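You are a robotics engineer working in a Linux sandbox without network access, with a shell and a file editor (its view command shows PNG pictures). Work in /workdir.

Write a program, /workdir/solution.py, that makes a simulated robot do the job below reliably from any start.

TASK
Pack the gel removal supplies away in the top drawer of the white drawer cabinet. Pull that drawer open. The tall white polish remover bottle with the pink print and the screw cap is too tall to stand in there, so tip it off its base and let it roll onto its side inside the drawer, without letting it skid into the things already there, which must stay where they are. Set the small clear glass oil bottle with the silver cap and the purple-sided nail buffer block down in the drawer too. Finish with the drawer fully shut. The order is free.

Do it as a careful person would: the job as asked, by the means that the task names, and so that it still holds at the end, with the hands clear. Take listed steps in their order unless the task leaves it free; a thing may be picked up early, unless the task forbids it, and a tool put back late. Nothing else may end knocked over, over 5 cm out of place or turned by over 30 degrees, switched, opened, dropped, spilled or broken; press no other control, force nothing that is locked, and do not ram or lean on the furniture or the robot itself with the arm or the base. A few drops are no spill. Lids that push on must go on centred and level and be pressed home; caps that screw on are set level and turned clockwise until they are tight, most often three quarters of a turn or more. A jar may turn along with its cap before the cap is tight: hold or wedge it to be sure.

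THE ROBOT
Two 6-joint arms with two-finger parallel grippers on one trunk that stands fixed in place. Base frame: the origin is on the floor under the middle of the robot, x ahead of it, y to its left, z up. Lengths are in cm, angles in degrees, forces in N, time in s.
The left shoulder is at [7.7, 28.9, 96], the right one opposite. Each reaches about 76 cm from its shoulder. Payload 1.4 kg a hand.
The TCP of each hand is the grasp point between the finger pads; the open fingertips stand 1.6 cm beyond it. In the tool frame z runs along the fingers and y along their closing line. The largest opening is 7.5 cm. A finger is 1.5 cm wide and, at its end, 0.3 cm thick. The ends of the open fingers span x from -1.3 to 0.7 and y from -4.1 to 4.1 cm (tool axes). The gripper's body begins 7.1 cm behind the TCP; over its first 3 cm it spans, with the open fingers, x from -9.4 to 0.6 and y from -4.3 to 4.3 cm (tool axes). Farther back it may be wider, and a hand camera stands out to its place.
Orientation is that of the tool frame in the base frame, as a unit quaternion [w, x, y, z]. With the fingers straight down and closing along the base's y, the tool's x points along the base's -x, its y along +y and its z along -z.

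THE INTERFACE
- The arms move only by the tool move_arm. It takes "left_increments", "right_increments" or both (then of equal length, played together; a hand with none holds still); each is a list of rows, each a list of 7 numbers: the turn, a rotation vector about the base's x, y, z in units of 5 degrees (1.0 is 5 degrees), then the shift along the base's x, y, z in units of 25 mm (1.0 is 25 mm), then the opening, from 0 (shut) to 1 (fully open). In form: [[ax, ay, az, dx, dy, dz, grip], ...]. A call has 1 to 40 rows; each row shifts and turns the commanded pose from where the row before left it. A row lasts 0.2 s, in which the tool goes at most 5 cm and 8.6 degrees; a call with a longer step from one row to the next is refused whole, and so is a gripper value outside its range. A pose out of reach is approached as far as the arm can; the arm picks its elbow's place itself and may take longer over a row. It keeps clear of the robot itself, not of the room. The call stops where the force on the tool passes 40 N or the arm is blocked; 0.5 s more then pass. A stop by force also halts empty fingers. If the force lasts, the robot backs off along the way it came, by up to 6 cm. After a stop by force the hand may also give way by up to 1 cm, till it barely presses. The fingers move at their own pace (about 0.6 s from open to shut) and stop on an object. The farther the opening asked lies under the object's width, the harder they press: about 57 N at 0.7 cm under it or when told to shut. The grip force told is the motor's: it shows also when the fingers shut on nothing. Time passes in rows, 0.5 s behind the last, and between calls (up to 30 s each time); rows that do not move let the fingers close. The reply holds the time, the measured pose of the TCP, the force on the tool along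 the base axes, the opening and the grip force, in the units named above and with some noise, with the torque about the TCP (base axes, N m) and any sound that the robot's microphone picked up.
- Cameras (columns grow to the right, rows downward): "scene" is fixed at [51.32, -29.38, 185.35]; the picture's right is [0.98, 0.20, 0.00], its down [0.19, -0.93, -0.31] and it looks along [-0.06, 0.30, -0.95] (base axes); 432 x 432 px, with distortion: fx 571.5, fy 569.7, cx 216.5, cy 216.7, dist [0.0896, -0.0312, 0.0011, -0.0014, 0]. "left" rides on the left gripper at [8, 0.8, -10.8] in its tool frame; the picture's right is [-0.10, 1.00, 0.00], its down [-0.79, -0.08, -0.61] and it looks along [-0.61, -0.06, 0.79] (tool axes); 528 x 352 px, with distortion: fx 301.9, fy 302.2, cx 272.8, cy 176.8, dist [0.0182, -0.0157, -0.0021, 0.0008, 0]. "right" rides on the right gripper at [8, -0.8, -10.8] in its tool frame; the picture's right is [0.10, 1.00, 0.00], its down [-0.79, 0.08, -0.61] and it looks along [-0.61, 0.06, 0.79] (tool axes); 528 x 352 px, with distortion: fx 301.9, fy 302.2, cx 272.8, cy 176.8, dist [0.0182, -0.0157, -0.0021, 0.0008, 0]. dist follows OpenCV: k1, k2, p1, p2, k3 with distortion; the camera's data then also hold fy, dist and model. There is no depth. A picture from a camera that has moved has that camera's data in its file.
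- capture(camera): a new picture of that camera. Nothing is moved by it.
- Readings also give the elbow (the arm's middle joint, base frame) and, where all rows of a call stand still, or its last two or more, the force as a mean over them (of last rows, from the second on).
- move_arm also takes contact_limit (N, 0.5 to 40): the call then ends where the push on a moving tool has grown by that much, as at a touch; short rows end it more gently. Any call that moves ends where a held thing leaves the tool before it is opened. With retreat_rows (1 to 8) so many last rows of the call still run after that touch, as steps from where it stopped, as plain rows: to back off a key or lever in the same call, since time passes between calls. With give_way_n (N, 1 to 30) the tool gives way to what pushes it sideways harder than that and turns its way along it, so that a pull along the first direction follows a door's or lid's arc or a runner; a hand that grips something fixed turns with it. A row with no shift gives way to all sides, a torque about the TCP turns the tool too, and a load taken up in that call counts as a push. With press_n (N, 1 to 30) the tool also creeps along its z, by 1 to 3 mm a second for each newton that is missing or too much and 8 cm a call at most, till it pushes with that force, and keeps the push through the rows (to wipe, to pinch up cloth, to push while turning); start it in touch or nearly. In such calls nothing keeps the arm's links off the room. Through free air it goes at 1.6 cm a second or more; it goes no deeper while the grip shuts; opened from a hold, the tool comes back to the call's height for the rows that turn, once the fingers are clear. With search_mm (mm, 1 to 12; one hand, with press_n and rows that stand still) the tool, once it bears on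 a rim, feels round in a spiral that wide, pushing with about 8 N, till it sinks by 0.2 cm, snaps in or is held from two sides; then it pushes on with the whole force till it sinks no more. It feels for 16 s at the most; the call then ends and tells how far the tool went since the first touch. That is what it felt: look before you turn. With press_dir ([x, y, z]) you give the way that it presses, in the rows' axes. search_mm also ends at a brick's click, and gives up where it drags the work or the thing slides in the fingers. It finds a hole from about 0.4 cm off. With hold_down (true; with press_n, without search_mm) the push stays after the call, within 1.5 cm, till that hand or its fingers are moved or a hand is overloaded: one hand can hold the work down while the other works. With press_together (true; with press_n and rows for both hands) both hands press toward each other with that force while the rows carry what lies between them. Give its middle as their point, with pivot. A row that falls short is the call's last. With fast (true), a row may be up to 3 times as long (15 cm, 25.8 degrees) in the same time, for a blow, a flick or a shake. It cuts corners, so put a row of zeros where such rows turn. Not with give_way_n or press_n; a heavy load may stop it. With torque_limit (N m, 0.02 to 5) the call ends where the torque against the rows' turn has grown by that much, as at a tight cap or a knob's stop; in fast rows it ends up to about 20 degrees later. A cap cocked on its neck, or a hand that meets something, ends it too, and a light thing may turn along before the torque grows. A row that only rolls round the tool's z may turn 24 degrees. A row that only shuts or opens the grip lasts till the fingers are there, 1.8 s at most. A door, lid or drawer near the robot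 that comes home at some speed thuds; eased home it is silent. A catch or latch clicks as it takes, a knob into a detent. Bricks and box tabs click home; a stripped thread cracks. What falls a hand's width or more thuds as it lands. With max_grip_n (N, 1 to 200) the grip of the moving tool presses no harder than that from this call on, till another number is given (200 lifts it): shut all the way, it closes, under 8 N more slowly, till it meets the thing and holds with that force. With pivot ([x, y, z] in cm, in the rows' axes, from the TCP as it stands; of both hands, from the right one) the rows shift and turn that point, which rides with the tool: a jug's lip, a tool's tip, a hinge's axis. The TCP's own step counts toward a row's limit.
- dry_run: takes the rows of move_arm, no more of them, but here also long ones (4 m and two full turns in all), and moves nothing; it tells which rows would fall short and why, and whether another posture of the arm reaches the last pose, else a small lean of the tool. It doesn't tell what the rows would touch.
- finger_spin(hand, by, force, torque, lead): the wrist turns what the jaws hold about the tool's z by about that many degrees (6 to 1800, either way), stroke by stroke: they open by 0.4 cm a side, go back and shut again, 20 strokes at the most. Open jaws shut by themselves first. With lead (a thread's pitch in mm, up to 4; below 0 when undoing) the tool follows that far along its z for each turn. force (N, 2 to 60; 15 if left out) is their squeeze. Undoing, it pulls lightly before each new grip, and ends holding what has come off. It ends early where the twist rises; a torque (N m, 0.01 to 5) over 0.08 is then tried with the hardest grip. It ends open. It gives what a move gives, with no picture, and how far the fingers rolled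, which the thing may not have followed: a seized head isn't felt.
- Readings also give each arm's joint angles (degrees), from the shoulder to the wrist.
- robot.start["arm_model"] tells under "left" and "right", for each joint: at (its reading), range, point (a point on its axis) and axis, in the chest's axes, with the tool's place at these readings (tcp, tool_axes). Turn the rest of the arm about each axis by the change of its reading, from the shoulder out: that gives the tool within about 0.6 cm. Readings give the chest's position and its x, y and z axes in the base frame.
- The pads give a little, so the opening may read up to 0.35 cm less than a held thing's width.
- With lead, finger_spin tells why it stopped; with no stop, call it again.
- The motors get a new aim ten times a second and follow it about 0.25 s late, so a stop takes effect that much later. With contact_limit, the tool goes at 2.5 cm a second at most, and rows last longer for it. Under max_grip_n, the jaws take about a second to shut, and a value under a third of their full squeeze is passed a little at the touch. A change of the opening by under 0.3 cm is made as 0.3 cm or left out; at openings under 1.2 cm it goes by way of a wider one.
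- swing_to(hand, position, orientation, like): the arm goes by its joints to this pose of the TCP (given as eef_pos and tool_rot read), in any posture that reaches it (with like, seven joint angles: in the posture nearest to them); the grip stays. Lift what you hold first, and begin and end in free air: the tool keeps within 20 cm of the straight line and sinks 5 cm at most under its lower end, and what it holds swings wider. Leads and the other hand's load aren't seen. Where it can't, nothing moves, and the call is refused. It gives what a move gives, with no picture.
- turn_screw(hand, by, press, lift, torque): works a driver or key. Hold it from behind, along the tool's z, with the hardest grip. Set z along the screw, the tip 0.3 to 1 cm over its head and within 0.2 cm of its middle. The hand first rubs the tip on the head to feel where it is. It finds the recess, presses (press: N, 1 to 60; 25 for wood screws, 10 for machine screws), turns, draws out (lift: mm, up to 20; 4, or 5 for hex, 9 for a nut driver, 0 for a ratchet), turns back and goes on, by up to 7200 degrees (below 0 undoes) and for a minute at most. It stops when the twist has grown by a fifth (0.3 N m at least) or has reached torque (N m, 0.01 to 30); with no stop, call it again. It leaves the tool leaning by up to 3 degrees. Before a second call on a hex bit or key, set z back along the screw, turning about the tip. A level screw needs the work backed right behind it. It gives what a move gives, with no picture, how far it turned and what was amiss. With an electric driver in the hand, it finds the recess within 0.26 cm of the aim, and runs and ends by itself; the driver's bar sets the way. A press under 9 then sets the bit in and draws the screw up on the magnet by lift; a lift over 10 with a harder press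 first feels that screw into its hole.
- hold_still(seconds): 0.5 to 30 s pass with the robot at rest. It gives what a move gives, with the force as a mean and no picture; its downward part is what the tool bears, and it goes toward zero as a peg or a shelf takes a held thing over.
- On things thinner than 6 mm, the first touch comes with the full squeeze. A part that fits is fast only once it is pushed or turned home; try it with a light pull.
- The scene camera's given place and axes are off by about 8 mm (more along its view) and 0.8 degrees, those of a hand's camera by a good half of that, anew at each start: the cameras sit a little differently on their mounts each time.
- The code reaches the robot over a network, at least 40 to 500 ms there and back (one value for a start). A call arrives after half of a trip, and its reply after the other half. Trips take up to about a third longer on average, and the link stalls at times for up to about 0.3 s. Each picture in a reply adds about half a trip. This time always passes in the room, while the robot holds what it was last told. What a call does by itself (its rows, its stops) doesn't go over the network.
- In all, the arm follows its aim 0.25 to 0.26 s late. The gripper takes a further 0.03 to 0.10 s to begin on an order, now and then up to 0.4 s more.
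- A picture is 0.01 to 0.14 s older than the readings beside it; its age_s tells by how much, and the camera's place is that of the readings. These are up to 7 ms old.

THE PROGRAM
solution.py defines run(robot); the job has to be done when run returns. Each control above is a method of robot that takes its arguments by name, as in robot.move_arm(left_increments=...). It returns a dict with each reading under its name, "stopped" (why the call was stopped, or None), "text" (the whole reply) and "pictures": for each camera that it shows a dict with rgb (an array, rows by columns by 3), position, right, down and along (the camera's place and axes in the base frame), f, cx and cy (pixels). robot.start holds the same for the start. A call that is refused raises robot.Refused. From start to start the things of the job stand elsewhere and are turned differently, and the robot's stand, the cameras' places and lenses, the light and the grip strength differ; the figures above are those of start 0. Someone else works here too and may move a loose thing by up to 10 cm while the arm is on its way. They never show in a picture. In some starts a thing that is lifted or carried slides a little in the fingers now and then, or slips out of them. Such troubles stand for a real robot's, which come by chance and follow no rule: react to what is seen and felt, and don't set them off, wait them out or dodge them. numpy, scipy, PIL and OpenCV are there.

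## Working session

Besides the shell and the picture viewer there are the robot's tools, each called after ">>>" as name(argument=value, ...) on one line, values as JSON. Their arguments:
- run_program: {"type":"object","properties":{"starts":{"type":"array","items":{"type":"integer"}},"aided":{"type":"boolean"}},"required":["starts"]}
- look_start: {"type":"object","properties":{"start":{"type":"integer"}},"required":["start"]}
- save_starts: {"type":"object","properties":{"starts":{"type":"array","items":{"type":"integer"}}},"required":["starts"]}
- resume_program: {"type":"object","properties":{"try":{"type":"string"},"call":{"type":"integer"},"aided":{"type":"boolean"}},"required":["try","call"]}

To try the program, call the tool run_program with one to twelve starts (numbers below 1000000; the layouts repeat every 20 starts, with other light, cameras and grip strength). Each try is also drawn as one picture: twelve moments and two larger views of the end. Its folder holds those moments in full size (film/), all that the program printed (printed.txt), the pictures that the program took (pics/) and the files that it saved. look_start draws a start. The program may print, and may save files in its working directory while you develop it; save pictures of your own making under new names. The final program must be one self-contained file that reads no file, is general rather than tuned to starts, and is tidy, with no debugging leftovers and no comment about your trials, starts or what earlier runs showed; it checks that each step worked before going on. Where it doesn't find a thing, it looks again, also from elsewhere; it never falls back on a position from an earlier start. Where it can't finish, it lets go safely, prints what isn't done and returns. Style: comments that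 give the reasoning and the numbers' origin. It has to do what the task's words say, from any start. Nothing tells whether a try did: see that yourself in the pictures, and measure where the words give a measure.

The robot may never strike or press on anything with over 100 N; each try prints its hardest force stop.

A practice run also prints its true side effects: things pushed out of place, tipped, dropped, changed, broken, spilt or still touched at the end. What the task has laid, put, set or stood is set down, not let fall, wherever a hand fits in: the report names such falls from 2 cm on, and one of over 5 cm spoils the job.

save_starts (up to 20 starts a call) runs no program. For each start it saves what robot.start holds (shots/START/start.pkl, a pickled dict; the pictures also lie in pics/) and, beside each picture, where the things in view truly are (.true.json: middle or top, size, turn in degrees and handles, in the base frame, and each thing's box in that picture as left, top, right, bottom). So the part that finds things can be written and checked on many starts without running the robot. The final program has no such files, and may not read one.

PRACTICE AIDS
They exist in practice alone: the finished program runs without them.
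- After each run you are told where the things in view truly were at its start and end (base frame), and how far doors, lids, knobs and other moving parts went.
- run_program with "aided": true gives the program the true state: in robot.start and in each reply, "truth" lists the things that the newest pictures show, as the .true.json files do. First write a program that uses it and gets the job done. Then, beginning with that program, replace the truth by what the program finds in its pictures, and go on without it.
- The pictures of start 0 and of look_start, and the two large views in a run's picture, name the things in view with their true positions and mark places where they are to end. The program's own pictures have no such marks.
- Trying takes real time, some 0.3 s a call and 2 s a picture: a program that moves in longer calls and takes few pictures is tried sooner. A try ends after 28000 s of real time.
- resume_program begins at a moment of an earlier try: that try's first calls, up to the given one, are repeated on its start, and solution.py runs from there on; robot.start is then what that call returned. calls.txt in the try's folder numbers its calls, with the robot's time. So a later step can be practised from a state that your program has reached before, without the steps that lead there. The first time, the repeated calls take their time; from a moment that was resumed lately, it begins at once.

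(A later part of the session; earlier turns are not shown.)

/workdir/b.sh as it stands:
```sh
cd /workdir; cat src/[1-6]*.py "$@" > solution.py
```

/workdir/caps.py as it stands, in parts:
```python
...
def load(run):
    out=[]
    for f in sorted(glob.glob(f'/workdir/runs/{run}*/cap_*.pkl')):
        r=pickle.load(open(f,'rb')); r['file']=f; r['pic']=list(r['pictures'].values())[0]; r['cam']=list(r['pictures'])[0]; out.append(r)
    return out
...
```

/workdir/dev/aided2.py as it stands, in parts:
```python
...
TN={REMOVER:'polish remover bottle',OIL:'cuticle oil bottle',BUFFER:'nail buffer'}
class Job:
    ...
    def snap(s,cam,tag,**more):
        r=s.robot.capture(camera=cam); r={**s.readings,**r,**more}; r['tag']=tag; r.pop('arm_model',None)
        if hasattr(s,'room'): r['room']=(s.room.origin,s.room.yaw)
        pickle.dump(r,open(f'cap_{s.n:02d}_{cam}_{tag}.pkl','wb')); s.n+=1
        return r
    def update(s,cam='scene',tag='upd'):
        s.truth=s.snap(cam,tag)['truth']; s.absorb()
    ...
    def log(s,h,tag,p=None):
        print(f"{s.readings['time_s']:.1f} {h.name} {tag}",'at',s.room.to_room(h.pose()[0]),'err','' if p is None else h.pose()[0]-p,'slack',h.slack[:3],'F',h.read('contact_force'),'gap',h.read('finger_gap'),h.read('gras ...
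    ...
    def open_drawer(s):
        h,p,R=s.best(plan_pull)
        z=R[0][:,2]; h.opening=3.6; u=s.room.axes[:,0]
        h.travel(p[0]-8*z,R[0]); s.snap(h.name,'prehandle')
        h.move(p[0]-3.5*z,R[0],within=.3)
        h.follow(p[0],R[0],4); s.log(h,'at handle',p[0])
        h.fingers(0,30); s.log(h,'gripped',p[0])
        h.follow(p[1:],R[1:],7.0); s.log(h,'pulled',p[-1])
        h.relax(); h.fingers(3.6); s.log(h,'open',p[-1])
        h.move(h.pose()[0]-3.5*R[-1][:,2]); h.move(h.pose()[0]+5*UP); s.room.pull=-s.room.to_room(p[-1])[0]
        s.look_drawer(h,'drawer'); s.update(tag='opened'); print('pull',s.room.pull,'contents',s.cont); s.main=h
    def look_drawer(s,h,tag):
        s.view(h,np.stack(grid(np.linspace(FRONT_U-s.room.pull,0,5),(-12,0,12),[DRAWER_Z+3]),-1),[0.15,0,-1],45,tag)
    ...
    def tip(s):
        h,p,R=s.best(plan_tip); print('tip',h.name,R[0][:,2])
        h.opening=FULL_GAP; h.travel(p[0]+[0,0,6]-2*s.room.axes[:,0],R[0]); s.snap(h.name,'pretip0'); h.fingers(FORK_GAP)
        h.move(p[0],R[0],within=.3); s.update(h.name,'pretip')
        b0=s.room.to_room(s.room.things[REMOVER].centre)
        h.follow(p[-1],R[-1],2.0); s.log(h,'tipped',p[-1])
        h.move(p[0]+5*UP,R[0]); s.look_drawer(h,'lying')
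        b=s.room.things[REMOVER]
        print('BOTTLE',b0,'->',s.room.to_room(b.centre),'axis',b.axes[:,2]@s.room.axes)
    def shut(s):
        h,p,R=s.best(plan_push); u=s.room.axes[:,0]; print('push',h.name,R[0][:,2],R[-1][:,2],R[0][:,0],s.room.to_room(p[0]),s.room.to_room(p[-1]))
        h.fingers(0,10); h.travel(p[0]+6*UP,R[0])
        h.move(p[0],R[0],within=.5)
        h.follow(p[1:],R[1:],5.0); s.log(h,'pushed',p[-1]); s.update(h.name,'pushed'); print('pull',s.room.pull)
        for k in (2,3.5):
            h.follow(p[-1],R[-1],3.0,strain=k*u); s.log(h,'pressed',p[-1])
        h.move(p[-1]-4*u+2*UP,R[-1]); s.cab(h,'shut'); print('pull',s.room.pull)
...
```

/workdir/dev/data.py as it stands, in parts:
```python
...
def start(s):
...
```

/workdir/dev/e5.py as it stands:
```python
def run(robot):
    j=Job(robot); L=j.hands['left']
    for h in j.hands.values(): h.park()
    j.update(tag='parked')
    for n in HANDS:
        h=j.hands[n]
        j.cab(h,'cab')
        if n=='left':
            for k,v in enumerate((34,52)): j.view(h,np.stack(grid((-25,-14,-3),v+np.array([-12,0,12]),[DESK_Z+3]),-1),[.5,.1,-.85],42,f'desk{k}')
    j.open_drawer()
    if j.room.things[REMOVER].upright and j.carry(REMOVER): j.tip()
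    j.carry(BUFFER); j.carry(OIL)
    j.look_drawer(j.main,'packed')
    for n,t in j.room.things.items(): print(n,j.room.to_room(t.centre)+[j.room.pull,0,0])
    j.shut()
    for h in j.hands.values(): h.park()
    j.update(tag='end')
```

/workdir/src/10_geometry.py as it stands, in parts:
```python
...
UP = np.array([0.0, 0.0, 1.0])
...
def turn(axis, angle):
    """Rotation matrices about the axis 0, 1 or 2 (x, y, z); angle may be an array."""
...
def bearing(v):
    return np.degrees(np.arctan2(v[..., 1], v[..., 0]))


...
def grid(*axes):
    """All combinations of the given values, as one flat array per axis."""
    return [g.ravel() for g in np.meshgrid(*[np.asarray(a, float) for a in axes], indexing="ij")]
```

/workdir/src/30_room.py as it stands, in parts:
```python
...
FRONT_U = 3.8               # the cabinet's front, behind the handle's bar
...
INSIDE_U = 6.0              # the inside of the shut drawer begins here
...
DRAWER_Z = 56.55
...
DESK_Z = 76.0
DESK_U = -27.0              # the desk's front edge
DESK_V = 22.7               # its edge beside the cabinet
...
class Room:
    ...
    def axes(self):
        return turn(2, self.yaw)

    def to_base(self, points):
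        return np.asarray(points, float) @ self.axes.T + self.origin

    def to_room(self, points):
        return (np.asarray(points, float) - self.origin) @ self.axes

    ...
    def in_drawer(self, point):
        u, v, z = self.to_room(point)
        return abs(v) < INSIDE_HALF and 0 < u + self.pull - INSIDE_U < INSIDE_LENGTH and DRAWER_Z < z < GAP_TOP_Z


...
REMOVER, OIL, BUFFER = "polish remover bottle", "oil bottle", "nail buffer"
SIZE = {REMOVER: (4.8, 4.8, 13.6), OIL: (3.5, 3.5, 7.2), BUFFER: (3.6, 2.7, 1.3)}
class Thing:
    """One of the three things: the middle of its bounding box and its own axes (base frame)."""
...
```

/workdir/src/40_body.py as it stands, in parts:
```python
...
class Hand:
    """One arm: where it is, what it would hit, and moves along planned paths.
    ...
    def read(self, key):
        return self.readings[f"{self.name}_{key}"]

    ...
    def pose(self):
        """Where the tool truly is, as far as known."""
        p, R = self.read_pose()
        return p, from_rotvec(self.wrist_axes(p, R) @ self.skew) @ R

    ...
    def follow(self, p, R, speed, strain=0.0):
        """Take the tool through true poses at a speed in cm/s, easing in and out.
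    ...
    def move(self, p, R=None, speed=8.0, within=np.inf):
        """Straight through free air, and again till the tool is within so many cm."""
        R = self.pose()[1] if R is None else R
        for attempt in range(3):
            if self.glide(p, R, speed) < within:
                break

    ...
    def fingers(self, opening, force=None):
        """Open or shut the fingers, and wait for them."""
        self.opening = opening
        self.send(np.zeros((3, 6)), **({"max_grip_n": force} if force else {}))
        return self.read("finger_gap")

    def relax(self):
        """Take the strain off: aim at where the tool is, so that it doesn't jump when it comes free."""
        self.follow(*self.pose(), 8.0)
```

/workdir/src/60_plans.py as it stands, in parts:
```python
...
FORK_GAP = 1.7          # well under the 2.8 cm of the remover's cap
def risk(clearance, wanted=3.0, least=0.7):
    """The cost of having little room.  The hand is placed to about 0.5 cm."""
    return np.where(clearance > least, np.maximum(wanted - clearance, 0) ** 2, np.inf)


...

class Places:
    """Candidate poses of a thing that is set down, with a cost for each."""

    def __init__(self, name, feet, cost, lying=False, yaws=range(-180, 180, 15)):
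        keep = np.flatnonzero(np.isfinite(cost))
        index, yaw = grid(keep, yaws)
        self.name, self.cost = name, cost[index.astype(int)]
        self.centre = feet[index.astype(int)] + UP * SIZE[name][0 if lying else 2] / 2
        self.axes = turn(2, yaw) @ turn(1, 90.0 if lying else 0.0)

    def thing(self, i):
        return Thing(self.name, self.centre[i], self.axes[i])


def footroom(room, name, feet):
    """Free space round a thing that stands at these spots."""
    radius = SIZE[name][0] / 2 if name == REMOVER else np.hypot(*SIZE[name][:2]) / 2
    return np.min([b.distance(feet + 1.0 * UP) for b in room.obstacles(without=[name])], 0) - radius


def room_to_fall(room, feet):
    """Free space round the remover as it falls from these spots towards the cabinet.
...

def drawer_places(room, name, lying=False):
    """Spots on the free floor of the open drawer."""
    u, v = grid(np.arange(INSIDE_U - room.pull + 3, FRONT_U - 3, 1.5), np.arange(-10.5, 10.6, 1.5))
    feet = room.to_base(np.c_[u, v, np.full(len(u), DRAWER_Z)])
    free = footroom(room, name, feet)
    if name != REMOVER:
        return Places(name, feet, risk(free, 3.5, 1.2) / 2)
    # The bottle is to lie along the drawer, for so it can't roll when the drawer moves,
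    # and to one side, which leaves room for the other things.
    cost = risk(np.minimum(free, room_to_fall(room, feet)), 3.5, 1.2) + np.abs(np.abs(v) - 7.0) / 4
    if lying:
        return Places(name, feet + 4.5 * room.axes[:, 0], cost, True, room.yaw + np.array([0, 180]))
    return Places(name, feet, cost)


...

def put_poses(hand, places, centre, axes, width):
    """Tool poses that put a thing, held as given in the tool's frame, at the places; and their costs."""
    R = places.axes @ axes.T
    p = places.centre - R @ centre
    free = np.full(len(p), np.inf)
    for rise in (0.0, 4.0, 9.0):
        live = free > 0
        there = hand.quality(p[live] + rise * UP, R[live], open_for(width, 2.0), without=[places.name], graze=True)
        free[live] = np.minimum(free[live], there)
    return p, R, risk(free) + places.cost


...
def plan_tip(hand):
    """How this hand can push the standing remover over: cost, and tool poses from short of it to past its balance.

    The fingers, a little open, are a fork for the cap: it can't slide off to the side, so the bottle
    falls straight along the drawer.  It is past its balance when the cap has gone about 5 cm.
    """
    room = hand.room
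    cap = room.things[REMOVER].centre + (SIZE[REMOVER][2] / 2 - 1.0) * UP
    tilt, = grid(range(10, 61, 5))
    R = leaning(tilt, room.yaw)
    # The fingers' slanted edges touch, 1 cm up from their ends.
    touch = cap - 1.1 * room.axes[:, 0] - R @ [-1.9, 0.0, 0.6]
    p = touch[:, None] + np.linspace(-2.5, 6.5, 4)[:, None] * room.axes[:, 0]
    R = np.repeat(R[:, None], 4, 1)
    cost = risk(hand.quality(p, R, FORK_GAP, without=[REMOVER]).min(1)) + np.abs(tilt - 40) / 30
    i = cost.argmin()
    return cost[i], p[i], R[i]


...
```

View /workdir/view/a.png

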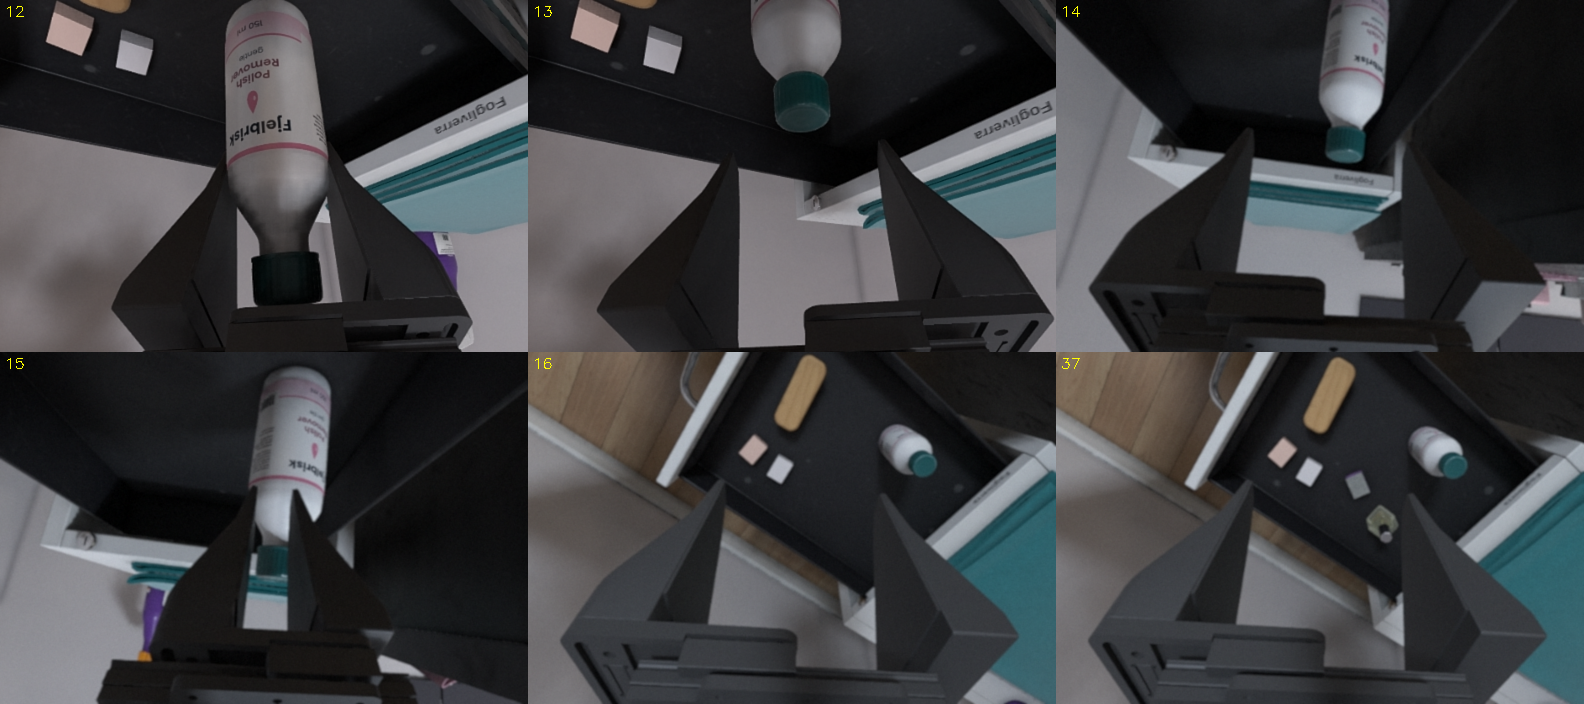

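```bash
cd /workdir && cat dev/e6.py | head -30; cat > dev/res.py <<'EOF'
def resumed(robot, start):
    import pickle
    s0=pickle.load(open(f'/workdir/shots/{start}/start.pkl','rb'))
    robot.start={**s0,**robot.start,'pictures':s0['pictures']}
    j=Job(robot)
    for h in j.hands.values():
        h.camera=Hand(type('R',(),{'start':s0})(),h.name,s0).camera; h.opening=h.read('finger_gap')
    return j
def bottle(j,h,tag):
    r=j.snap(h.name,tag); t=next((t for t in r['truth'] if t['name']==TN[REMOVER]),None)
    print(tag,'tcp',j.room.to_room(h.pose()[0]),'bottle',t and (j.room.to_room(t['centre']),t['tilt']),[l for l in j.readings['text'].split('\n') if 'heard' in l])
EOF
cat > dev/e7.py <<'EOF'
def run(robot):
    j=resumed(robot,1); h=j.hands['right']; j.update('right','x')
    h.opening=FORK_GAP
    p,R=h.pose(); u=j.room.axes[:,0]
    for d in np.arange(1.5,9.1,1.0):
        h.follow(p+d*u,R,2.0); bottle(j,h,f'd{d}')
EOF
sh b.sh dev/aided2.py dev/res.py dev/e7.py
```

```text
import pickle
def run(robot):
    rd=dict(robot.start); rng=np.random.default_rng(1)
    H={n:Hand(robot,n,rd) for n in HANDS}; room=Room([164,-18],0)
    for n,m in (HANDS,HANDS[::-1]): H[n].other=H[m]; H[n].room=room
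    for h in H.values(): h.park()
    h=H['right']; h.travel(np.array([40,-18,78.]),leaning(20,0,0))
    out=[]; shown=0
    for k in range(260):
        p=np.array([rng.uniform(38,42),rng.uniform(-32,0),rng.uniform(58,75)]); R=leaning(rng.uniform(0,45),rng.uniform(-20,40),rng.choice([-90,90,0,45,-45]))
        if h.arm.inverse(p,R)[1]<3: continue
        rows=[np.r_[to_rotvec(R@h.aim[1].T)/5,(p-h.aim[0])/2.5,.5].tolist()]+[[0,0,0,-.25,0,0,.5]]*39
        r=robot.dry_run(right_increments=rows)
        if shown<4: print(r); shown+=1
        out.append((p,R,r['text'] if isinstance(r,dict) else r))
    pickle.dump(out,open('dry.pkl','wb'))
```

>>> resume_program(try="013_start1", call=48, aided=true)

```text
start 1: the program ran to its end; ended at 113 s after 18 calls; force stops 0; side effects: remover is still touched; picture: runs/014_start1/film.png
truly, at the start (base frame, cm): top drawer middle [83.5, -18.0, 58.9], slid to 0.0 (shut 0.0, open 41.5); polish remover bottle middle [61.9, 33.4, 82.6], turned -100.0 degrees; cuticle oil bottle middle [48.0, 36.8, 78.6], turned -90.0 degrees; nail buffer middle [42.3, 31.9, 76.6], turned 78.0 degrees; oil brush cap middle [48.0, 36.8, 80.2], turned -90.0 degrees; lid middle [61.9, 33.4, 88.7], turned -100.0 degrees
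truly, at the end (base frame, cm): top drawer middle [48.7, -18.0, 58.9], slid to 34.73 (shut 0.0, open 41.5); polish remover bottle middle [57.3, -10.6, 63.2], turned -134.0 degrees; top drawer inside top [57.4, -18.0, 56.6], turned -90.0 degrees; cuticle oil bottle middle [48.0, 36.8, 78.6], turned -90.0 degrees; nail buffer middle [42.3, 31.9, 76.6], turned 78.0 degrees; lid middle [57.3, -10.6, 69.3], turned -134.0 degrees; nail brush middle [42.4, -14.0, 58.2], turned -82.0 degrees; nail buffer middle [46.4, -24.5, 57.2], turned -85.0 degrees; nail buffer middle [41.4, -24.5, 57.2], turned -96.0 degrees; oil brush cap middle [48.0, 36.8, 80.2], turned -90.0 degrees; desk towel middle [69.9, 14.1, 76.3], its own corners [[64.6, 19.6, 76.1], [64.4, 19.1, 76.3], [64.6, 19.0, 76.5], [65.0, 19.4, 76.6]], 28% lying open; second drawer middle [83.5, -18.0, 48.3], slid to 0.0 (shut 0.0, open 41.5); hand towel middle [92.5, -14.5, 69.1], its own corners [[70.9, -1.9, 68.3], [71.0, -2.8, 68.9], [70.7, -3.2, 69.4], [72.5, -2.5, 70.0]], 26% lying open; lint-free wipe middle [66.9, 26.1, 76.1], its own corners [[64.2, 29.9, 76.1], [63.6, 23.9, 76.2], [69.5, 22.4, 76.1], [70.1, 28.4, 76.2]], 100% lying open; sanding bit middle [76.3, 22.5, 77.6], turned to 0.0 degrees (shut 0.0, open 360.0); lint-free wipe middle [68.5, 34.8, 76.1], its own corners [[64.7, 37.4, 76.1], [66.2, 31.5, 76.1], [72.2, 32.1, 76.1], [70.8, 38.0, 76.1]], 100% lying open
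truly, parts that move: top drawer slides from 0 (shut) to 415 (open) mm: 0 at the start, 0 to 347.7 on the way, 347.3 at the end; second drawer slides from 0 (shut) to 415 (open) mm: 0 at the start, 0 to 0 on the way, 0 at the end; third drawer slides from 0 (shut) to 415 (open) mm: 0 at the start, 0 to 0 on the way, 0 at the end; fourth drawer slides from 0 (shut) to 415 (open) mm: 0 at the start, 0 to 0 on the way, 0 at the end; sanding bit turns from 0 (shut) to 360 (open) degrees: 0 at the start, 0 to 0 on the way, 0 at the end
d1.5 tcp [-16.79   6.98  68.32] bottle (array([-13.07,   7.  ,  63.2 ]), 0) []
d2.5 tcp [-15.77   7.1   68.43] bottle (array([-12.57,   7.1 ,  63.2 ]), 0) []
d3.5 tcp [-14.78   7.14  68.51] bottle (array([-11.57,   7.1 ,  63.2 ]), 0) []
d4.5 tcp [-13.78   7.15  68.42] bottle (array([-10.57,   7.2 ,  63.2 ]), 0) []
d5.5 tcp [-12.78   7.1   68.42] bottle (array([-9.57,  7.2 , 63.2 ]), 0) []
d6.5 tcp [-11.74   7.17  68.5 ] bottle (array([-8.57,  7.3 , 63.2 ]), 0) []
d7.5 tcp [-10.75   7.28  68.54] bottle (array([-7.67,  7.4 , 63.2 ]), 0) []
d8.5 tcp [-9.75  7.24 68.6 ] bottle (array([-6.67,  7.4 , 63.2 ]), 0) []
```

```bash
cd /workdir && cat > dev/e7.py <<'EOF'
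def run(robot):
    j=resumed(robot,1); h=j.hands['right']; j.update('right','x')
    h.opening=FORK_GAP
    p,R=h.pose(); u=j.room.axes[:,0]
    h.follow(p-1.2*UP,R,2.0)
    for d in np.arange(1.5,9.1,1.0):
        h.follow(p+d*u+(-1.2+max(d-2,0)*.6)*UP,R,2.0); bottle(j,h,f'd{d}')
EOF
sh b.sh dev/aided2.py dev/res.py dev/e7.py
```

```text
(no output)
```

>>> resume_program(try="013_start1", call=48, aided=true)

```text
start 1: the program ran to its end; ended at 115 s after 19 calls; force stops 0; side effects: none; picture: runs/015_start1/film.png
truly, at the start (base frame, cm): top drawer middle [83.5, -18.0, 58.9], slid to 0.0 (shut 0.0, open 41.5); polish remover bottle middle [61.9, 33.4, 82.6], turned -100.0 degrees; cuticle oil bottle middle [48.0, 36.8, 78.6], turned -90.0 degrees; nail buffer middle [42.3, 31.9, 76.6], turned 78.0 degrees; oil brush cap middle [48.0, 36.8, 80.2], turned -90.0 degrees; lid middle [61.9, 33.4, 88.7], turned -100.0 degrees
truly, at the end (base frame, cm): top drawer middle [48.7, -18.0, 58.9], slid to 34.76 (shut 0.0, open 41.5); polish remover bottle middle [58.8, -9.2, 58.9], turned -88.0 degrees; top drawer inside top [57.3, -18.0, 56.6], turned -90.0 degrees; cuticle oil bottle middle [48.0, 36.8, 78.6], turned -90.0 degrees; nail buffer middle [42.3, 31.9, 76.6], turned 78.0 degrees; lid middle [64.9, -9.0, 58.9], turned -88.0 degrees; nail brush middle [42.3, -14.0, 58.2], turned -82.0 degrees; nail buffer middle [46.3, -24.5, 57.2], turned -85.0 degrees; nail buffer middle [41.3, -24.5, 57.2], turned -96.0 degrees; oil brush cap middle [48.0, 36.8, 80.2], turned -90.0 degrees; desk towel middle [69.9, 14.1, 76.3], its own corners [[64.6, 19.6, 76.1], [64.4, 19.1, 76.3], [64.6, 19.0, 76.5], [65.0, 19.4, 76.6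]], 28% lying open; hand towel middle [92.5, -14.5, 69.1], its own corners [[70.9, -1.9, 68.3], [71.0, -2.8, 68.9], [70.7, -3.2, 69.4], [72.5, -2.5, 70.0]], 26% lying open; lint-free wipe middle [66.9, 26.1, 76.1], its own corners [[64.2, 29.9, 76.1], [63.6, 23.9, 76.2], [69.5, 22.4, 76.1], [70.1, 28.4, 76.2]], 100% lying open; sanding bit middle [76.3, 22.5, 77.6], turned to 0.0 degrees (shut 0.0, open 360.0); lint-free wipe middle [68.5, 34.8, 76.1], its own corners [[64.7, 37.4, 76.1], [66.2, 31.5, 76.1], [72.2, 32.1, 76.1], [70.8, 38.0, 76.1]], 100% lying open; swatch stick middle [70.5, 50.3, 76.5], turned 86.0 degrees
truly, parts that move: top drawer slides from 0 (shut) to 415 (open) mm: 0 at the start, 0 to 347.7 on the way, 347.6 at the end; sanding bit turns from 0 (shut) to 360 (open) degrees: 0 at the start, 0 to 0 on the way, 0 at the end
d1.5 tcp [-16.86   7.    67.03] bottle (array([-12.97,   7.  ,  63.2 ]), 0) []
d2.5 tcp [-15.8    7.07  67.64] bottle (array([-12.27,   7.1 ,  63.3 ]), 3) []
d3.5 tcp [-14.76   7.12  68.15] bottle (array([-11.67,   7.1 ,  63.4 ]), 8) []
d4.5 tcp [-13.74   7.09  68.76] bottle (array([-11.17,   7.  ,  63.4 ]), 12) []
d5.5 tcp [-12.7    7.14  69.46] bottle (array([-10.87,   7.1 ,  63.4 ]), 15) []
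d6.5 tcp [-11.76   7.19  70.13] bottle (array([-10.67,   7.1 ,  63.4 ]), 17) []
d7.5 tcp [-10.55   7.23  70.98] bottle (array([-5.17,  8.8 , 58.9 ]), 90) ['heard: thud']
d8.5 tcp [-9.83  6.98 70.91] bottle (array([-5.17,  8.8 , 58.9 ]), 90) []
```

```bash
cd /workdir
python3 - <<'EOF'
s=open('src/60_plans.py').read()
a=s.index('class Places:'); b=s.index('def footroom')
s=s[:a]+'''class Places:
    """Candidate poses of a thing that is set down, with a cost for each.

    With a lean, a bottle stands on its base's edge and leans towards a bearing.
    """

    def __init__(self, name, feet, cost, spins=range(-180, 180, 15), lean=0.0, towards=0.0):
        index, spin = grid(np.flatnonzero(np.isfinite(cost)), spins)
        self.name, self.cost, self.lean = name, cost[index.astype(int)], lean
        edge = np.array([SIZE[name][0] / 2, 0.0, 0.0])
        middle = edge + turn(1, lean) @ (UP * SIZE[name][2] / 2 - edge)
        self.centre = feet[index.astype(int)] + turn(2, towards) @ middle
        self.axes = turn(2, towards) @ turn(1, lean) @ turn(2, spin)

    def thing(self, i):
        return Thing(self.name, self.centre[i], self.axes[i])


'''+s[b:]
a=s.index('def drawer_places'); b=s.index('def put_poses')
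s=s[:a]+'''def drawer_places(room, name, lean=0.0):
    """Spots on the free floor of the open drawer."""
    u, v = grid(np.arange(INSIDE_U - room.pull + 3, FRONT_U - 3, 1.5), np.arange(-10.5, 10.6, 1.5))
    feet = room.to_base(np.c_[u, v, np.full(len(u), DRAWER_Z)])
    free = footroom(room, name, feet)
    if name != REMOVER:
        return Places(name, feet, risk(free, 3.5, 1.2) / 2)
    # The bottle is to lie along the drawer, for so it can't roll when the drawer moves,
    # and to one side, which leaves room for the other things.
    cost = risk(np.minimum(free, room_to_fall(room, feet)), 3.5, 1.2) + np.abs(np.abs(v) - 7.0) / 4
    return Places(name, feet, cost, lean=lean, towards=room.yaw)


def desk_places(room, name):
    """Spots near the desk's corner by the cabinet, which both arms reach."""
    u, v = grid(DESK_U + np.arange(6, 27, 4.0), DESK_V + np.arange(6, 27, 4.0))
    feet = room.to_base(np.c_[u, v, np.full(len(u), DESK_Z)])
    cost = risk(footroom(room, name, feet), 4.0, 2.0) + (u - DESK_U + v - DESK_V) / 60
    return Places(name, feet, cost, range(-180, 180, 30))


'''+s[b:]
s=s.replace('''    free = np.full(len(p), np.inf)
    for rise in (0.0, 4.0, 9.0):''','''    # A leaning bottle has to fall out between the fingers, so these close along a level line here too.
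    free = np.where((np.abs(R[:, 2, 1]) < 0.1) | (places.lean == 0), np.inf, 0.0)
    for rise in (0.0, 4.0, 9.0):''')
s=s.replace('''    falls straight along the drawer.  It is past its balance when the cap has gone about 5 cm.
''','''    falls straight along the drawer.  It is past its balance when the cap has gone about 5 cm.
    The cap's near side rises as the bottle tips.  The fork rises faster, for its friction would
    otherwise hold that side down, and the base would slide on the smooth floor.
''')
s=s.replace('''    p = touch[:, None] + np.linspace(-2.5, 6.5, 4)[:, None] * room.axes[:, 0]
''','''    p = touch[:, None] + np.array([(-2.5, 0, -1.3), (-1.0, 0, -1.3), (2.5, 0, 0.4), (7.0, 0, 0.4)]) @ room.axes.T
''')
open('src/60_plans.py','w').write(s)

s=open('dev/aided2.py').read()
s=s.replace('''        h.relax(); h.fingers(3.6); s.log(h,'open',p[-1])''','''        lag=(p[-1]-h.pose()[0])@u
        if lag<-.7: h.follow(p[-1],R[-1],4.0,strain=max(lag,-2)*u); s.log(h,'pulled2',p[-1])
        h.relax(); h.fingers(3.6); s.log(h,'open',p[-1])''')
s=s.replace("h.follow(p[-1],R[-1],2.0); s.log(h,'tipped',p[-1])","h.follow(p[1:],R[1:],3.0); s.log(h,'tipped',p[-1])")
s=s.replace("h.move(p[0]+5*UP,R[0]); s.look_drawer(h,'lying')","h.move(p[0]+6*UP,R[0]); s.look_drawer(h,'lying')")
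open('dev/aided2.py','w').write(s)
s=open('dev/e5.py').read()
s=s.replace("    j.shut()","    if not (j.room.things[REMOVER].upright and j.room.in_drawer(j.room.things[REMOVER].centre)): j.shut()")
open('dev/e5.py','w').write(s)
EOF
sh b.sh dev/aided2.py dev/e5.py
```

```text
(no output)
```

>>> run_program(starts=[1,2,3], aided=true)

```text
start 1: the program ran to its end; ended at 313 s after 145 calls; force stops 0; side effects: none; picture: runs/016_start1/film.png
truly, at the start (base frame, cm): top drawer middle [83.5, -18.0, 58.9], slid to 0.0 (shut 0.0, open 41.5); polish remover bottle middle [61.9, 33.4, 82.6], turned -100.0 degrees; cuticle oil bottle middle [48.0, 36.8, 78.6], turned -90.0 degrees; nail buffer middle [42.3, 31.9, 76.6], turned 78.0 degrees; oil brush cap middle [48.0, 36.8, 80.2], turned -90.0 degrees; lid middle [61.9, 33.4, 88.7], turned -100.0 degrees
truly, at the end (base frame, cm): top drawer middle [83.5, -18.0, 58.9], slid to 0.0 (shut 0.0, open 41.5); polish remover bottle middle [94.1, -8.7, 58.9], turned -85.0 degrees; cuticle oil bottle middle [90.8, -24.4, 59.1], turned -89.0 degrees; nail buffer middle [87.2, -18.0, 57.2], turned -59.0 degrees; lint-free wipe middle [68.5, 34.8, 76.1], its own corners [[64.7, 37.4, 76.1], [66.2, 31.5, 76.1], [72.2, 32.1, 76.1], [70.8, 38.0, 76.1]], 100% lying open; lint-free wipe middle [66.9, 26.1, 76.1], its own corners [[64.2, 29.9, 76.1], [63.6, 23.9, 76.2], [69.5, 22.4, 76.1], [70.1, 28.4, 76.2]], 100% lying open; swatch stick middle [70.5, 50.3, 76.5], turned 86.0 degrees
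truly, parts that move: top drawer slides from 0 (shut) to 415 (open) mm: 0 at the start, 0 to 362.3 on the way, 0 at the end; second drawer slides from 0 (shut) to 415 (open) mm: 0 at the start, 0 to 0 on the way, 0 at the end; third drawer slides from 0 (shut) to 415 (open) mm: 0 at the start, 0 to 0 on the way, 0 at the end; fourth drawer slides from 0 (shut) to 415 (open) mm: 0 at the start, 0 to 0 on the way, 0 at the end; sanding bit turns from 0 (shut) to 360 (open) degrees: 0 at the start, 0 to 0 on the way, 0 at the end
 left at at [-16.01  54.74  79.04] err [-0.01 -0.06  0.04] slack [ 0.06 -0.22 -0.07] F [0.6, 0.2, 1.8] gap 7.14 0.1 
215.1 left grip at [-16.07  54.79  78.85] err [-0.07 -0.01 -0.15] slack [ 0.06 -0.22 -0.07] F [1.3, 0.3, 2.1] gap 3.51 15.1 
217.1 left lifted at [-16.22  54.77  83.48] err [-0.22 -0.03 -0.52] slack [ 0.21 -0.2   0.3 ] F [-0.4, 0.1, -2.5] gap 3.51 14.3 
   true-thought [-0.16 -0.08 -0.03] 1
put at [-21.   28.7  79.6] 0.0 tool z [ 0.  0. -1.]
220.6 left above at [-21.12  28.8   87.74] err [-0.05  0.07 -0.11] slack [ 0.25 -0.25  0.38] F [0.3, -0.5, -3.0] gap 3.51 14.5 
   true-thought [-0.25 -0.17 -0.19] 1
225.6 left touch at [-21.05  28.71  78.97] err [ 0.02 -0.02  0.12] slack [ 0.23 -0.23  0.21] F [0.0, -0.1, 2.6] gap 3.51 14.8 
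228.4 left released at [-21.04  28.71  79.01] err [ 0.03 -0.02  0.16] slack [ 0.06 -0.22 -0.07] F [-2.7, 1.5, -0.5] gap 5.5 0.0 
now at [-21.2  28.6  79.6]
245.6 right at at [-21.19  28.73  79.02] err [0.01 0.13 0.02] slack [-0.   -0.03  0.09] F [-4.2, -6.2, 0.1] gap 6.93 0.1 
249.2 right grip at [-21.11  28.95  78.71] err [ 0.09  0.35 -0.29] slack [-0.   -0.03  0.09] F [4.9, 5.2, 0.8] gap 3.49 11.0 
251.2 right lifted at [-21.39  28.42  83.26] err [-0.19 -0.18 -0.74] slack [0.13 0.09 0.61] F [-0.1, -0.3, -2.1] gap 3.49 10.5 
   true-thought [ 0.77 -0.18 -0.15] 1
put at [-10.73  -7.5   60.15] 0.0 tool z [ 0.    0.35 -0.94]
257.6 right above at [-11.5   -7.02  67.48] err [-0.68  0.13 -0.78] slack [0.61 0.   1.15] F [6.2, -0.2, -3.5] gap 3.49 10.3 
   true-thought [-0.21  1.07  0.83] 5
265.7 right touch at [-10.23  -7.04  58.42] err [ 0.59  0.11 -0.84] slack [ 0.29 -0.02  0.55] F [-11.4, 0.3, 7.8] gap 3.49 9.6 
268.5 right released at [-9.99 -6.94 58.48] err [ 0.83  0.21 -0.78] slack [-0.   -0.03  0.09] F [-2.1, -0.1, 1.2] gap 5.48 0.0 
now at [-10.3  -6.4  60.1]
view right packed 3.1
polish remover bottle [28.72  9.3  58.9 ]
nail buffer [22.52  0.   57.15]
oil bottle [25.92 -6.4  60.1 ]
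push right [ 0.25  0.   -0.97] [ 0.64  0.   -0.77] [-0.  1. -0.] [-35.32   0.3   65.25] [ 2.77  0.3  64.93]
297.3 right pushed at [ 0.79  0.08 63.21] err [-1.98 -0.22 -1.72] slack [-0.05 -0.11  0.19] F [-10.7, -1.6, 4.9] gap 0.0 0.0 
pull 2.32
300.1 right pressed at [ 3.19  0.29 64.16] err [ 0.42 -0.01 -0.77] slack [-0.05 -0.11  0.19] F [-10.1, -0.7, 5.9] gap 0.0 0.1 ['heard: click']
302.7 right pressed at [ 3.39  0.58 62.33] err [ 0.62  0.28 -2.6 ] slack [-0.05 -0.11  0.19] F [7.5, 1.9, -3.2] gap 0.0 0.1 
view right shut 2.1
pull 0.0

start 2: the program ran to its end; ended at 257 s after 123 calls; force stops 0; side effects: none; picture: runs/016_start2/film.png
truly, at the start (base frame, cm): top drawer middle [83.5, -13.0, 58.9], slid to 0.0 (shut 0.0, open 41.5); polish remover bottle middle [50.9, 16.7, 82.6], turned -157.0 degrees; cuticle oil bottle middle [48.0, 24.5, 78.6], turned -90.0 degrees; nail buffer middle [38.7, 21.5, 76.6], turned 168.0 degrees; lid middle [50.9, 16.7, 88.7], turned -157.0 degrees; oil brush cap middle [48.0, 24.5, 80.2], turned -90.0 degrees
truly, at the end (base frame, cm): top drawer middle [83.5, -13.0, 58.9], slid to 0.0 (shut 0.0, open 41.5); polish remover bottle middle [95.1, -3.6, 58.9], turned -84.0 degrees; cuticle oil bottle middle [99.8, -13.0, 59.1], turned -179.0 degrees; lint-free wipe middle [68.5, 39.8, 76.1], its own corners [[64.7, 42.4, 76.1], [66.2, 36.5, 76.1], [72.2, 37.1, 76.1], [70.8, 43.0, 76.1]], 100% lying open; lint-free wipe middle [66.9, 31.1, 76.1], its own corners [[64.3, 34.9, 76.1], [63.6, 28.9, 76.2], [69.5, 27.4, 76.1], [70.1, 33.4, 76.2]], 100% lying open
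truly, parts that move: top drawer slides from 0 (shut) to 415 (open) mm: 0 at the start, 0 to 365.1 on the way, 0 at the end; second drawer slides from 0 (shut) to 415 (open) mm: 0 at the start, 0 to 0 on the way, 0 at the end; third drawer slides from 0 (shut) to 415 (open) mm: 0 at the start, 0 to 0 on the way, 0 at the end; fourth drawer slides from 0 (shut) to 415 (open) mm: 0 at the start, 0 to 0 on the way, 0 at the end; sanding bit turns from 0 (shut) to 360 (open) degrees: 0 at the start, 0 to 0 on the way, 0 at the end
-4.6  57.15]
160.0 left at at [-16.02  37.54  78.98] err [-0.02  0.04 -0.02] slack [0.07 0.07 0.02] F [1.7, -0.7, 1.0] gap 7.06 0.2 
163.6 left grip at [-16.15  37.55  78.69] err [-0.15  0.05 -0.31] slack [0.07 0.07 0.02] F [-3.8, 1.4, 1.7] gap 3.47 13.8 
165.6 left lifted at [-16.24  37.56  83.48] err [-0.24  0.06 -0.52] slack [0.24 0.03 0.38] F [-0.3, 0.5, -3.1] gap 3.47 14.2 
   true-thought [-0.22 -0.01 -0.09] 1
put at [-21.   28.7  79.6] 0.0 tool z [-0.    0.01 -1.  ]
167.9 left above at [-21.13  28.73  87.62] err [ 0.02 -0.02 -0.07] slack [0.23 0.04 0.43] F [4.1, -1.9, -1.5] gap 3.47 13.8 
   true-thought [-0.12  0.03 -0.03] 1
174.3 left touch at [-21.13  28.85  78.65] err [ 0.02  0.1  -0.04] slack [ 0.24 -0.01  0.3 ] F [-5.7, 2.8, 5.8] gap 3.47 14.2 
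177.1 left released at [-21.13  28.82  78.71] err [0.02 0.07 0.02] slack [0.07 0.07 0.02] F [0.7, -0.4, -0.4] gap 5.47 0.0 
now at [-21.1  28.7  79.6]
193.3 right at at [-20.94  28.83  79.12] err [0.16 0.13 0.12] slack [ 0.14 -0.07  0.03] F [-5.7, -7.4, 0.8] gap 6.9 0.0 
196.9 right grip at [-21.02  28.79  78.78] err [ 0.08  0.09 -0.22] slack [ 0.14 -0.07  0.03] F [0.1, -0.7, 0.7] gap 3.47 16.2 
198.8 right lifted at [-21.25  28.45  83.18] err [-0.15 -0.25 -0.82] slack [0.25 0.11 0.6 ] F [2.3, 1.8, -2.7] gap 3.47 16.7 
   true-thought [ 0.22  0.03 -0.1 ] 1
put at [-3.49  0.   60.15] 0.17004783894035277 tool z [ 0.57 -0.01 -0.82]
205.4 right above at [-3.63 -0.03 68.45] err [-0.23  0.05  0.12] slack [0.41 0.07 0.52] F [-0.2, 0.4, -0.1] gap 3.47 16.2 
   true-thought [ 0.42 -0.25  0.13] 1
211.8 right touch at [-2.87  0.12 59.23] err [ 0.53  0.2  -0.1 ] slack [0.51 0.05 0.47] F [-2.7, -0.3, 2.9] gap 3.47 16.2 
214.6 right released at [-2.75  0.24 59.34] err [0.65 0.32 0.01] slack [ 0.14 -0.07  0.03] F [2.1, 1.4, 0.3] gap 5.47 0.1 
now at [-2.4  0.  60.1]
view right packed 3.1
polish remover bottle [30.09  9.4  58.9 ]
nail buffer [26.79 -4.6  57.15]
oil bottle [34.09  0.   60.1 ]
push right [ 0.25  0.   -0.97] [ 0.64  0.   -0.77] [-0.  1. -0.] [-35.59  -5.7   65.25] [ 2.77 -5.7  64.93]
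241.6 right pushed at [ 0.95 -5.7  63.38] err [-1.82  0.   -1.55] slack [ 0.07 -0.12  0.16] F [-7.1, 0.4, 5.6] gap 0.0 0.2 
pull 2.05
243.8 right pressed at [ 3.13 -5.55 64.26] err [ 0.36  0.15 -0.67] slack [ 0.07 -0.12  0.16] F [-9.2, -1.4, 4.3] gap 0.0 0.0 ['heard: click']
246.6 right pressed at [ 3.24 -5.12 63.25] err [ 0.47  0.58 -1.68] slack [ 0.07 -0.12  0.16] F [5.1, 0.1, 1.2] gap 0.0 0.0 
view right shut 2.1
pull 0.0

start 3: the program ran to its end; ended at 287 s after 122 calls; force stops 0; side effects: none; picture: runs/016_start3/film.png
truly, at the start (base frame, cm): top drawer middle [78.5, -8.0, 58.9], slid to 0.0 (shut 0.0, open 41.5); polish remover bottle middle [49.9, 44.3, 82.6], turned -180.0 degrees; cuticle oil bottle middle [43.0, 44.6, 78.6], turned -90.0 degrees; nail buffer middle [43.4, 23.7, 76.6], turned 134.0 degrees; oil brush cap middle [43.0, 44.6, 80.2], turned -90.0 degrees; lid middle [49.9, 44.3, 88.7], turned -180.0 degrees; desk towel middle [64.9, 24.1, 76.3], its own corners [[59.6, 29.6, 76.1], [59.4, 29.1, 76.3], [59.6, 29.0, 76.5], [60.0, 29.4, 76.6]], 28% lying open; lint-free wipe middle [61.9, 36.1, 76.1], its own corners [[59.3, 39.9, 76.1], [58.6, 33.9, 76.2], [64.5, 32.4, 76.1], [65.1, 38.4, 76.2]], 100% lying open
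truly, at the end (base frame, cm): top drawer middle [78.5, -8.0, 58.9], slid to 0.0 (shut 0.0, open 41.5); polish remover bottle middle [88.6, 0.9, 58.9], turned 80.0 degrees; cuticle oil bottle middle [90.6, -14.2, 59.1], turned 178.0 degrees; nail buffer middle [83.5, -8.6, 57.2], turned 154.0 degrees; lint-free wipe middle [61.9, 36.1, 76.1], its own corners [[59.3, 39.9, 76.1], [58.6, 33.9, 76.2], [64.5, 32.4, 76.1], [65.1, 38.4, 76.2]], 100% lying open; lint-free wipe middle [63.5, 44.8, 76.1], its own corners [[59.7, 47.4, 76.1], [61.2, 41.5, 76.1], [67.2, 42.1, 76.1], [65.8, 48.0, 76.1]], 100% lying open; desk towel middle [64.9, 24.1, 76.3], its own corners [[59.6, 29.6, 76.1], [59.4, 29.1, 76.3], [59.6, 29.0, 76.5], [60.0, 29.4, 76.6]], 28% lying open; swatch tray middle [68.0, 60.5, 76.4], turned -90.0 degrees
truly, parts that move: top drawer slides from 0 (shut) to 415 (open) mm: 0 at the start, 0 to 323.5 on the way, 0 at the end; second drawer slides from 0 (shut) to 415 (open) mm: 0 at the start, 0 to 0 on the way, 0 at the end; sanding bit turns from 0 (shut) to 360 (open) degrees: 0 at the start, 0 to 0 on the way, 0 at the end; third drawer slides from 0 (shut) to 415 (open) mm: 0 at the start, 0 to 0 on the way, 0 at the end; fourth drawer slides from 0 (shut) to 415 (open) mm: 0 at the start, 0 to 0 on the way, 0 at the end
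 left at at [-16.07  52.67  79.16] err [-0.07  0.07  0.16] slack [-0.09 -0.05  0.11] F [1.4, -1.2, 1.7] gap 6.91 0.2 
179.1 left grip at [-16.1   52.72  78.9 ] err [-0.1   0.12 -0.1 ] slack [-0.09 -0.05  0.11] F [-0.3, -0.4, 0.7] gap 3.51 9.5 
181.3 left lifted at [-16.2   52.44  83.57] err [-0.2  -0.16 -0.43] slack [0.05 0.06 0.41] F [-0.2, 1.9, -3.7] gap 3.51 8.7 
   true-thought [-0.41  0.18  0.03] 1
put at [-21.   28.7  79.6] 0.0 tool z [ 0.  0. -1.]
185.3 left above at [-21.01  29.12  88.06] err [0.02 0.27 0.16] slack [ 0.04 -0.12  0.3 ] F [3.5, -0.2, 0.1] gap 3.51 9.9 
   true-thought [-0.52  0.14 -0.06] 1
193.2 left touch at [-21.13  28.82  78.85] err [-0.1  -0.03 -0.05] slack [ 0.15 -0.11  0.32] F [1.1, -0.1, 8.8] gap 3.48 16.5 
196.6 left released at [-21.13  28.84  78.89] err [-0.1  -0.01 -0.01] slack [-0.09 -0.05  0.11] F [1.5, 0.4, -0.2] gap 5.48 0.2 
now at [-21.6  28.9  79.6]
216.1 right at at [-21.7   29.02  79.19] err [-0.1   0.12  0.19] slack [-0.1  -0.03  0.06] F [-4.7, -7.2, 0.4] gap 6.99 0.1 
219.9 right grip at [-21.78  29.08  79.07] err [-0.18  0.18  0.07] slack [-0.1  -0.03  0.06] F [-2.0, -3.4, 0.5] gap 3.48 15.9 
222.1 right lifted at [-21.77  28.57  82.93] err [-0.17 -0.33 -1.07] slack [0.02 0.21 0.8 ] F [-0.6, -0.8, -3.3] gap 3.48 16.0 
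   true-thought [ 0.48 -0.3  -0.16] 2
put at [-3.84 -6.   60.15] 0.14032966261333593 tool z [ 0.57  0.01 -0.82]
229.2 right above at [-3.84 -5.56 69.16] err [-0.08  0.2   0.54] slack [0.07 0.07 0.43] F [-0.1, 1.0, 1.5] gap 3.48 16.3 
   true-thought [ 0.81 -0.09  0.61] 1
238.5 right touch at [-2.92 -5.54 59.05] err [ 0.84  0.22 -0.57] slack [ 0.37 -0.03  0.41] F [-5.4, -2.1, 7.1] gap 3.48 15.6 
241.8 right released at [-2.89 -5.54 59.14] err [ 0.87  0.22 -0.48] slack [-0.1  -0.03  0.06] F [-2.6, -1.9, 2.6] gap 5.48 0.0 
now at [-2.  -6.2 60.1]
view right packed 2.3
polish remover bottle [28.53  9.   58.9 ]
nail buffer [23.23 -0.6  57.15]
oil bottle [30.33 -6.2  60.1 ]
push right [ 0.29  0.   -0.96] [ 0.64  0.   -0.77] [-0. -1. -0.] [-31.5   -0.3   65.23] [ 2.77 -0.3  64.93]
270.2 right pushed at [ 1.97 -0.84 64.43] err [-0.8  -0.54 -0.5 ] slack [-0.11 -0.19  0.12] F [-5.3, -1.7, 2.2] gap 0.0 0.0 ['heard: click']
pull 0.01
272.5 right pressed at [ 2.97 -0.6  64.32] err [ 0.2  -0.3  -0.61] slack [-0.11 -0.19  0.12] F [-8.9, -0.6, 5.9] gap 0.0 0.1 
275.3 right pressed at [ 3.22 -0.34 63.01] err [ 0.45 -0.04 -1.92] slack [-0.11 -0.19  0.12] F [1.7, 6.9, -1.5] gap 0.0 0.0 
view right shut 2.1
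pull 0.0
```

```bash
cd /workdir
python3 - <<'EOF'
s=open('dev/aided2.py').read()
s=s.replace("TN={","_print=print\ndef print(*a):\n    with open('log.txt','a') as f: _print(*a,file=f)\n    if str(a[0]) in ('MOVED','LOST','TROUBLE','BOTTLE','no plan','late','after trouble'): _print(*[str(x)[:100] for x in a[:6]])\nTN={",1)
s=s.replace('''            h.follow(p[-1],R[-1],3.0,strain=k*u); s.log(h,'pressed',p[-1])''','''            if 'click' in s.readings['text']: break
            h.follow(p[-1],R[-1],3.0,strain=k*u); s.log(h,'pressed',p[-1])''')
open('dev/aided2.py','w').write(s)
EOF
sh b.sh dev/aided2.py dev/e5.py
```

```text
(no output)
```

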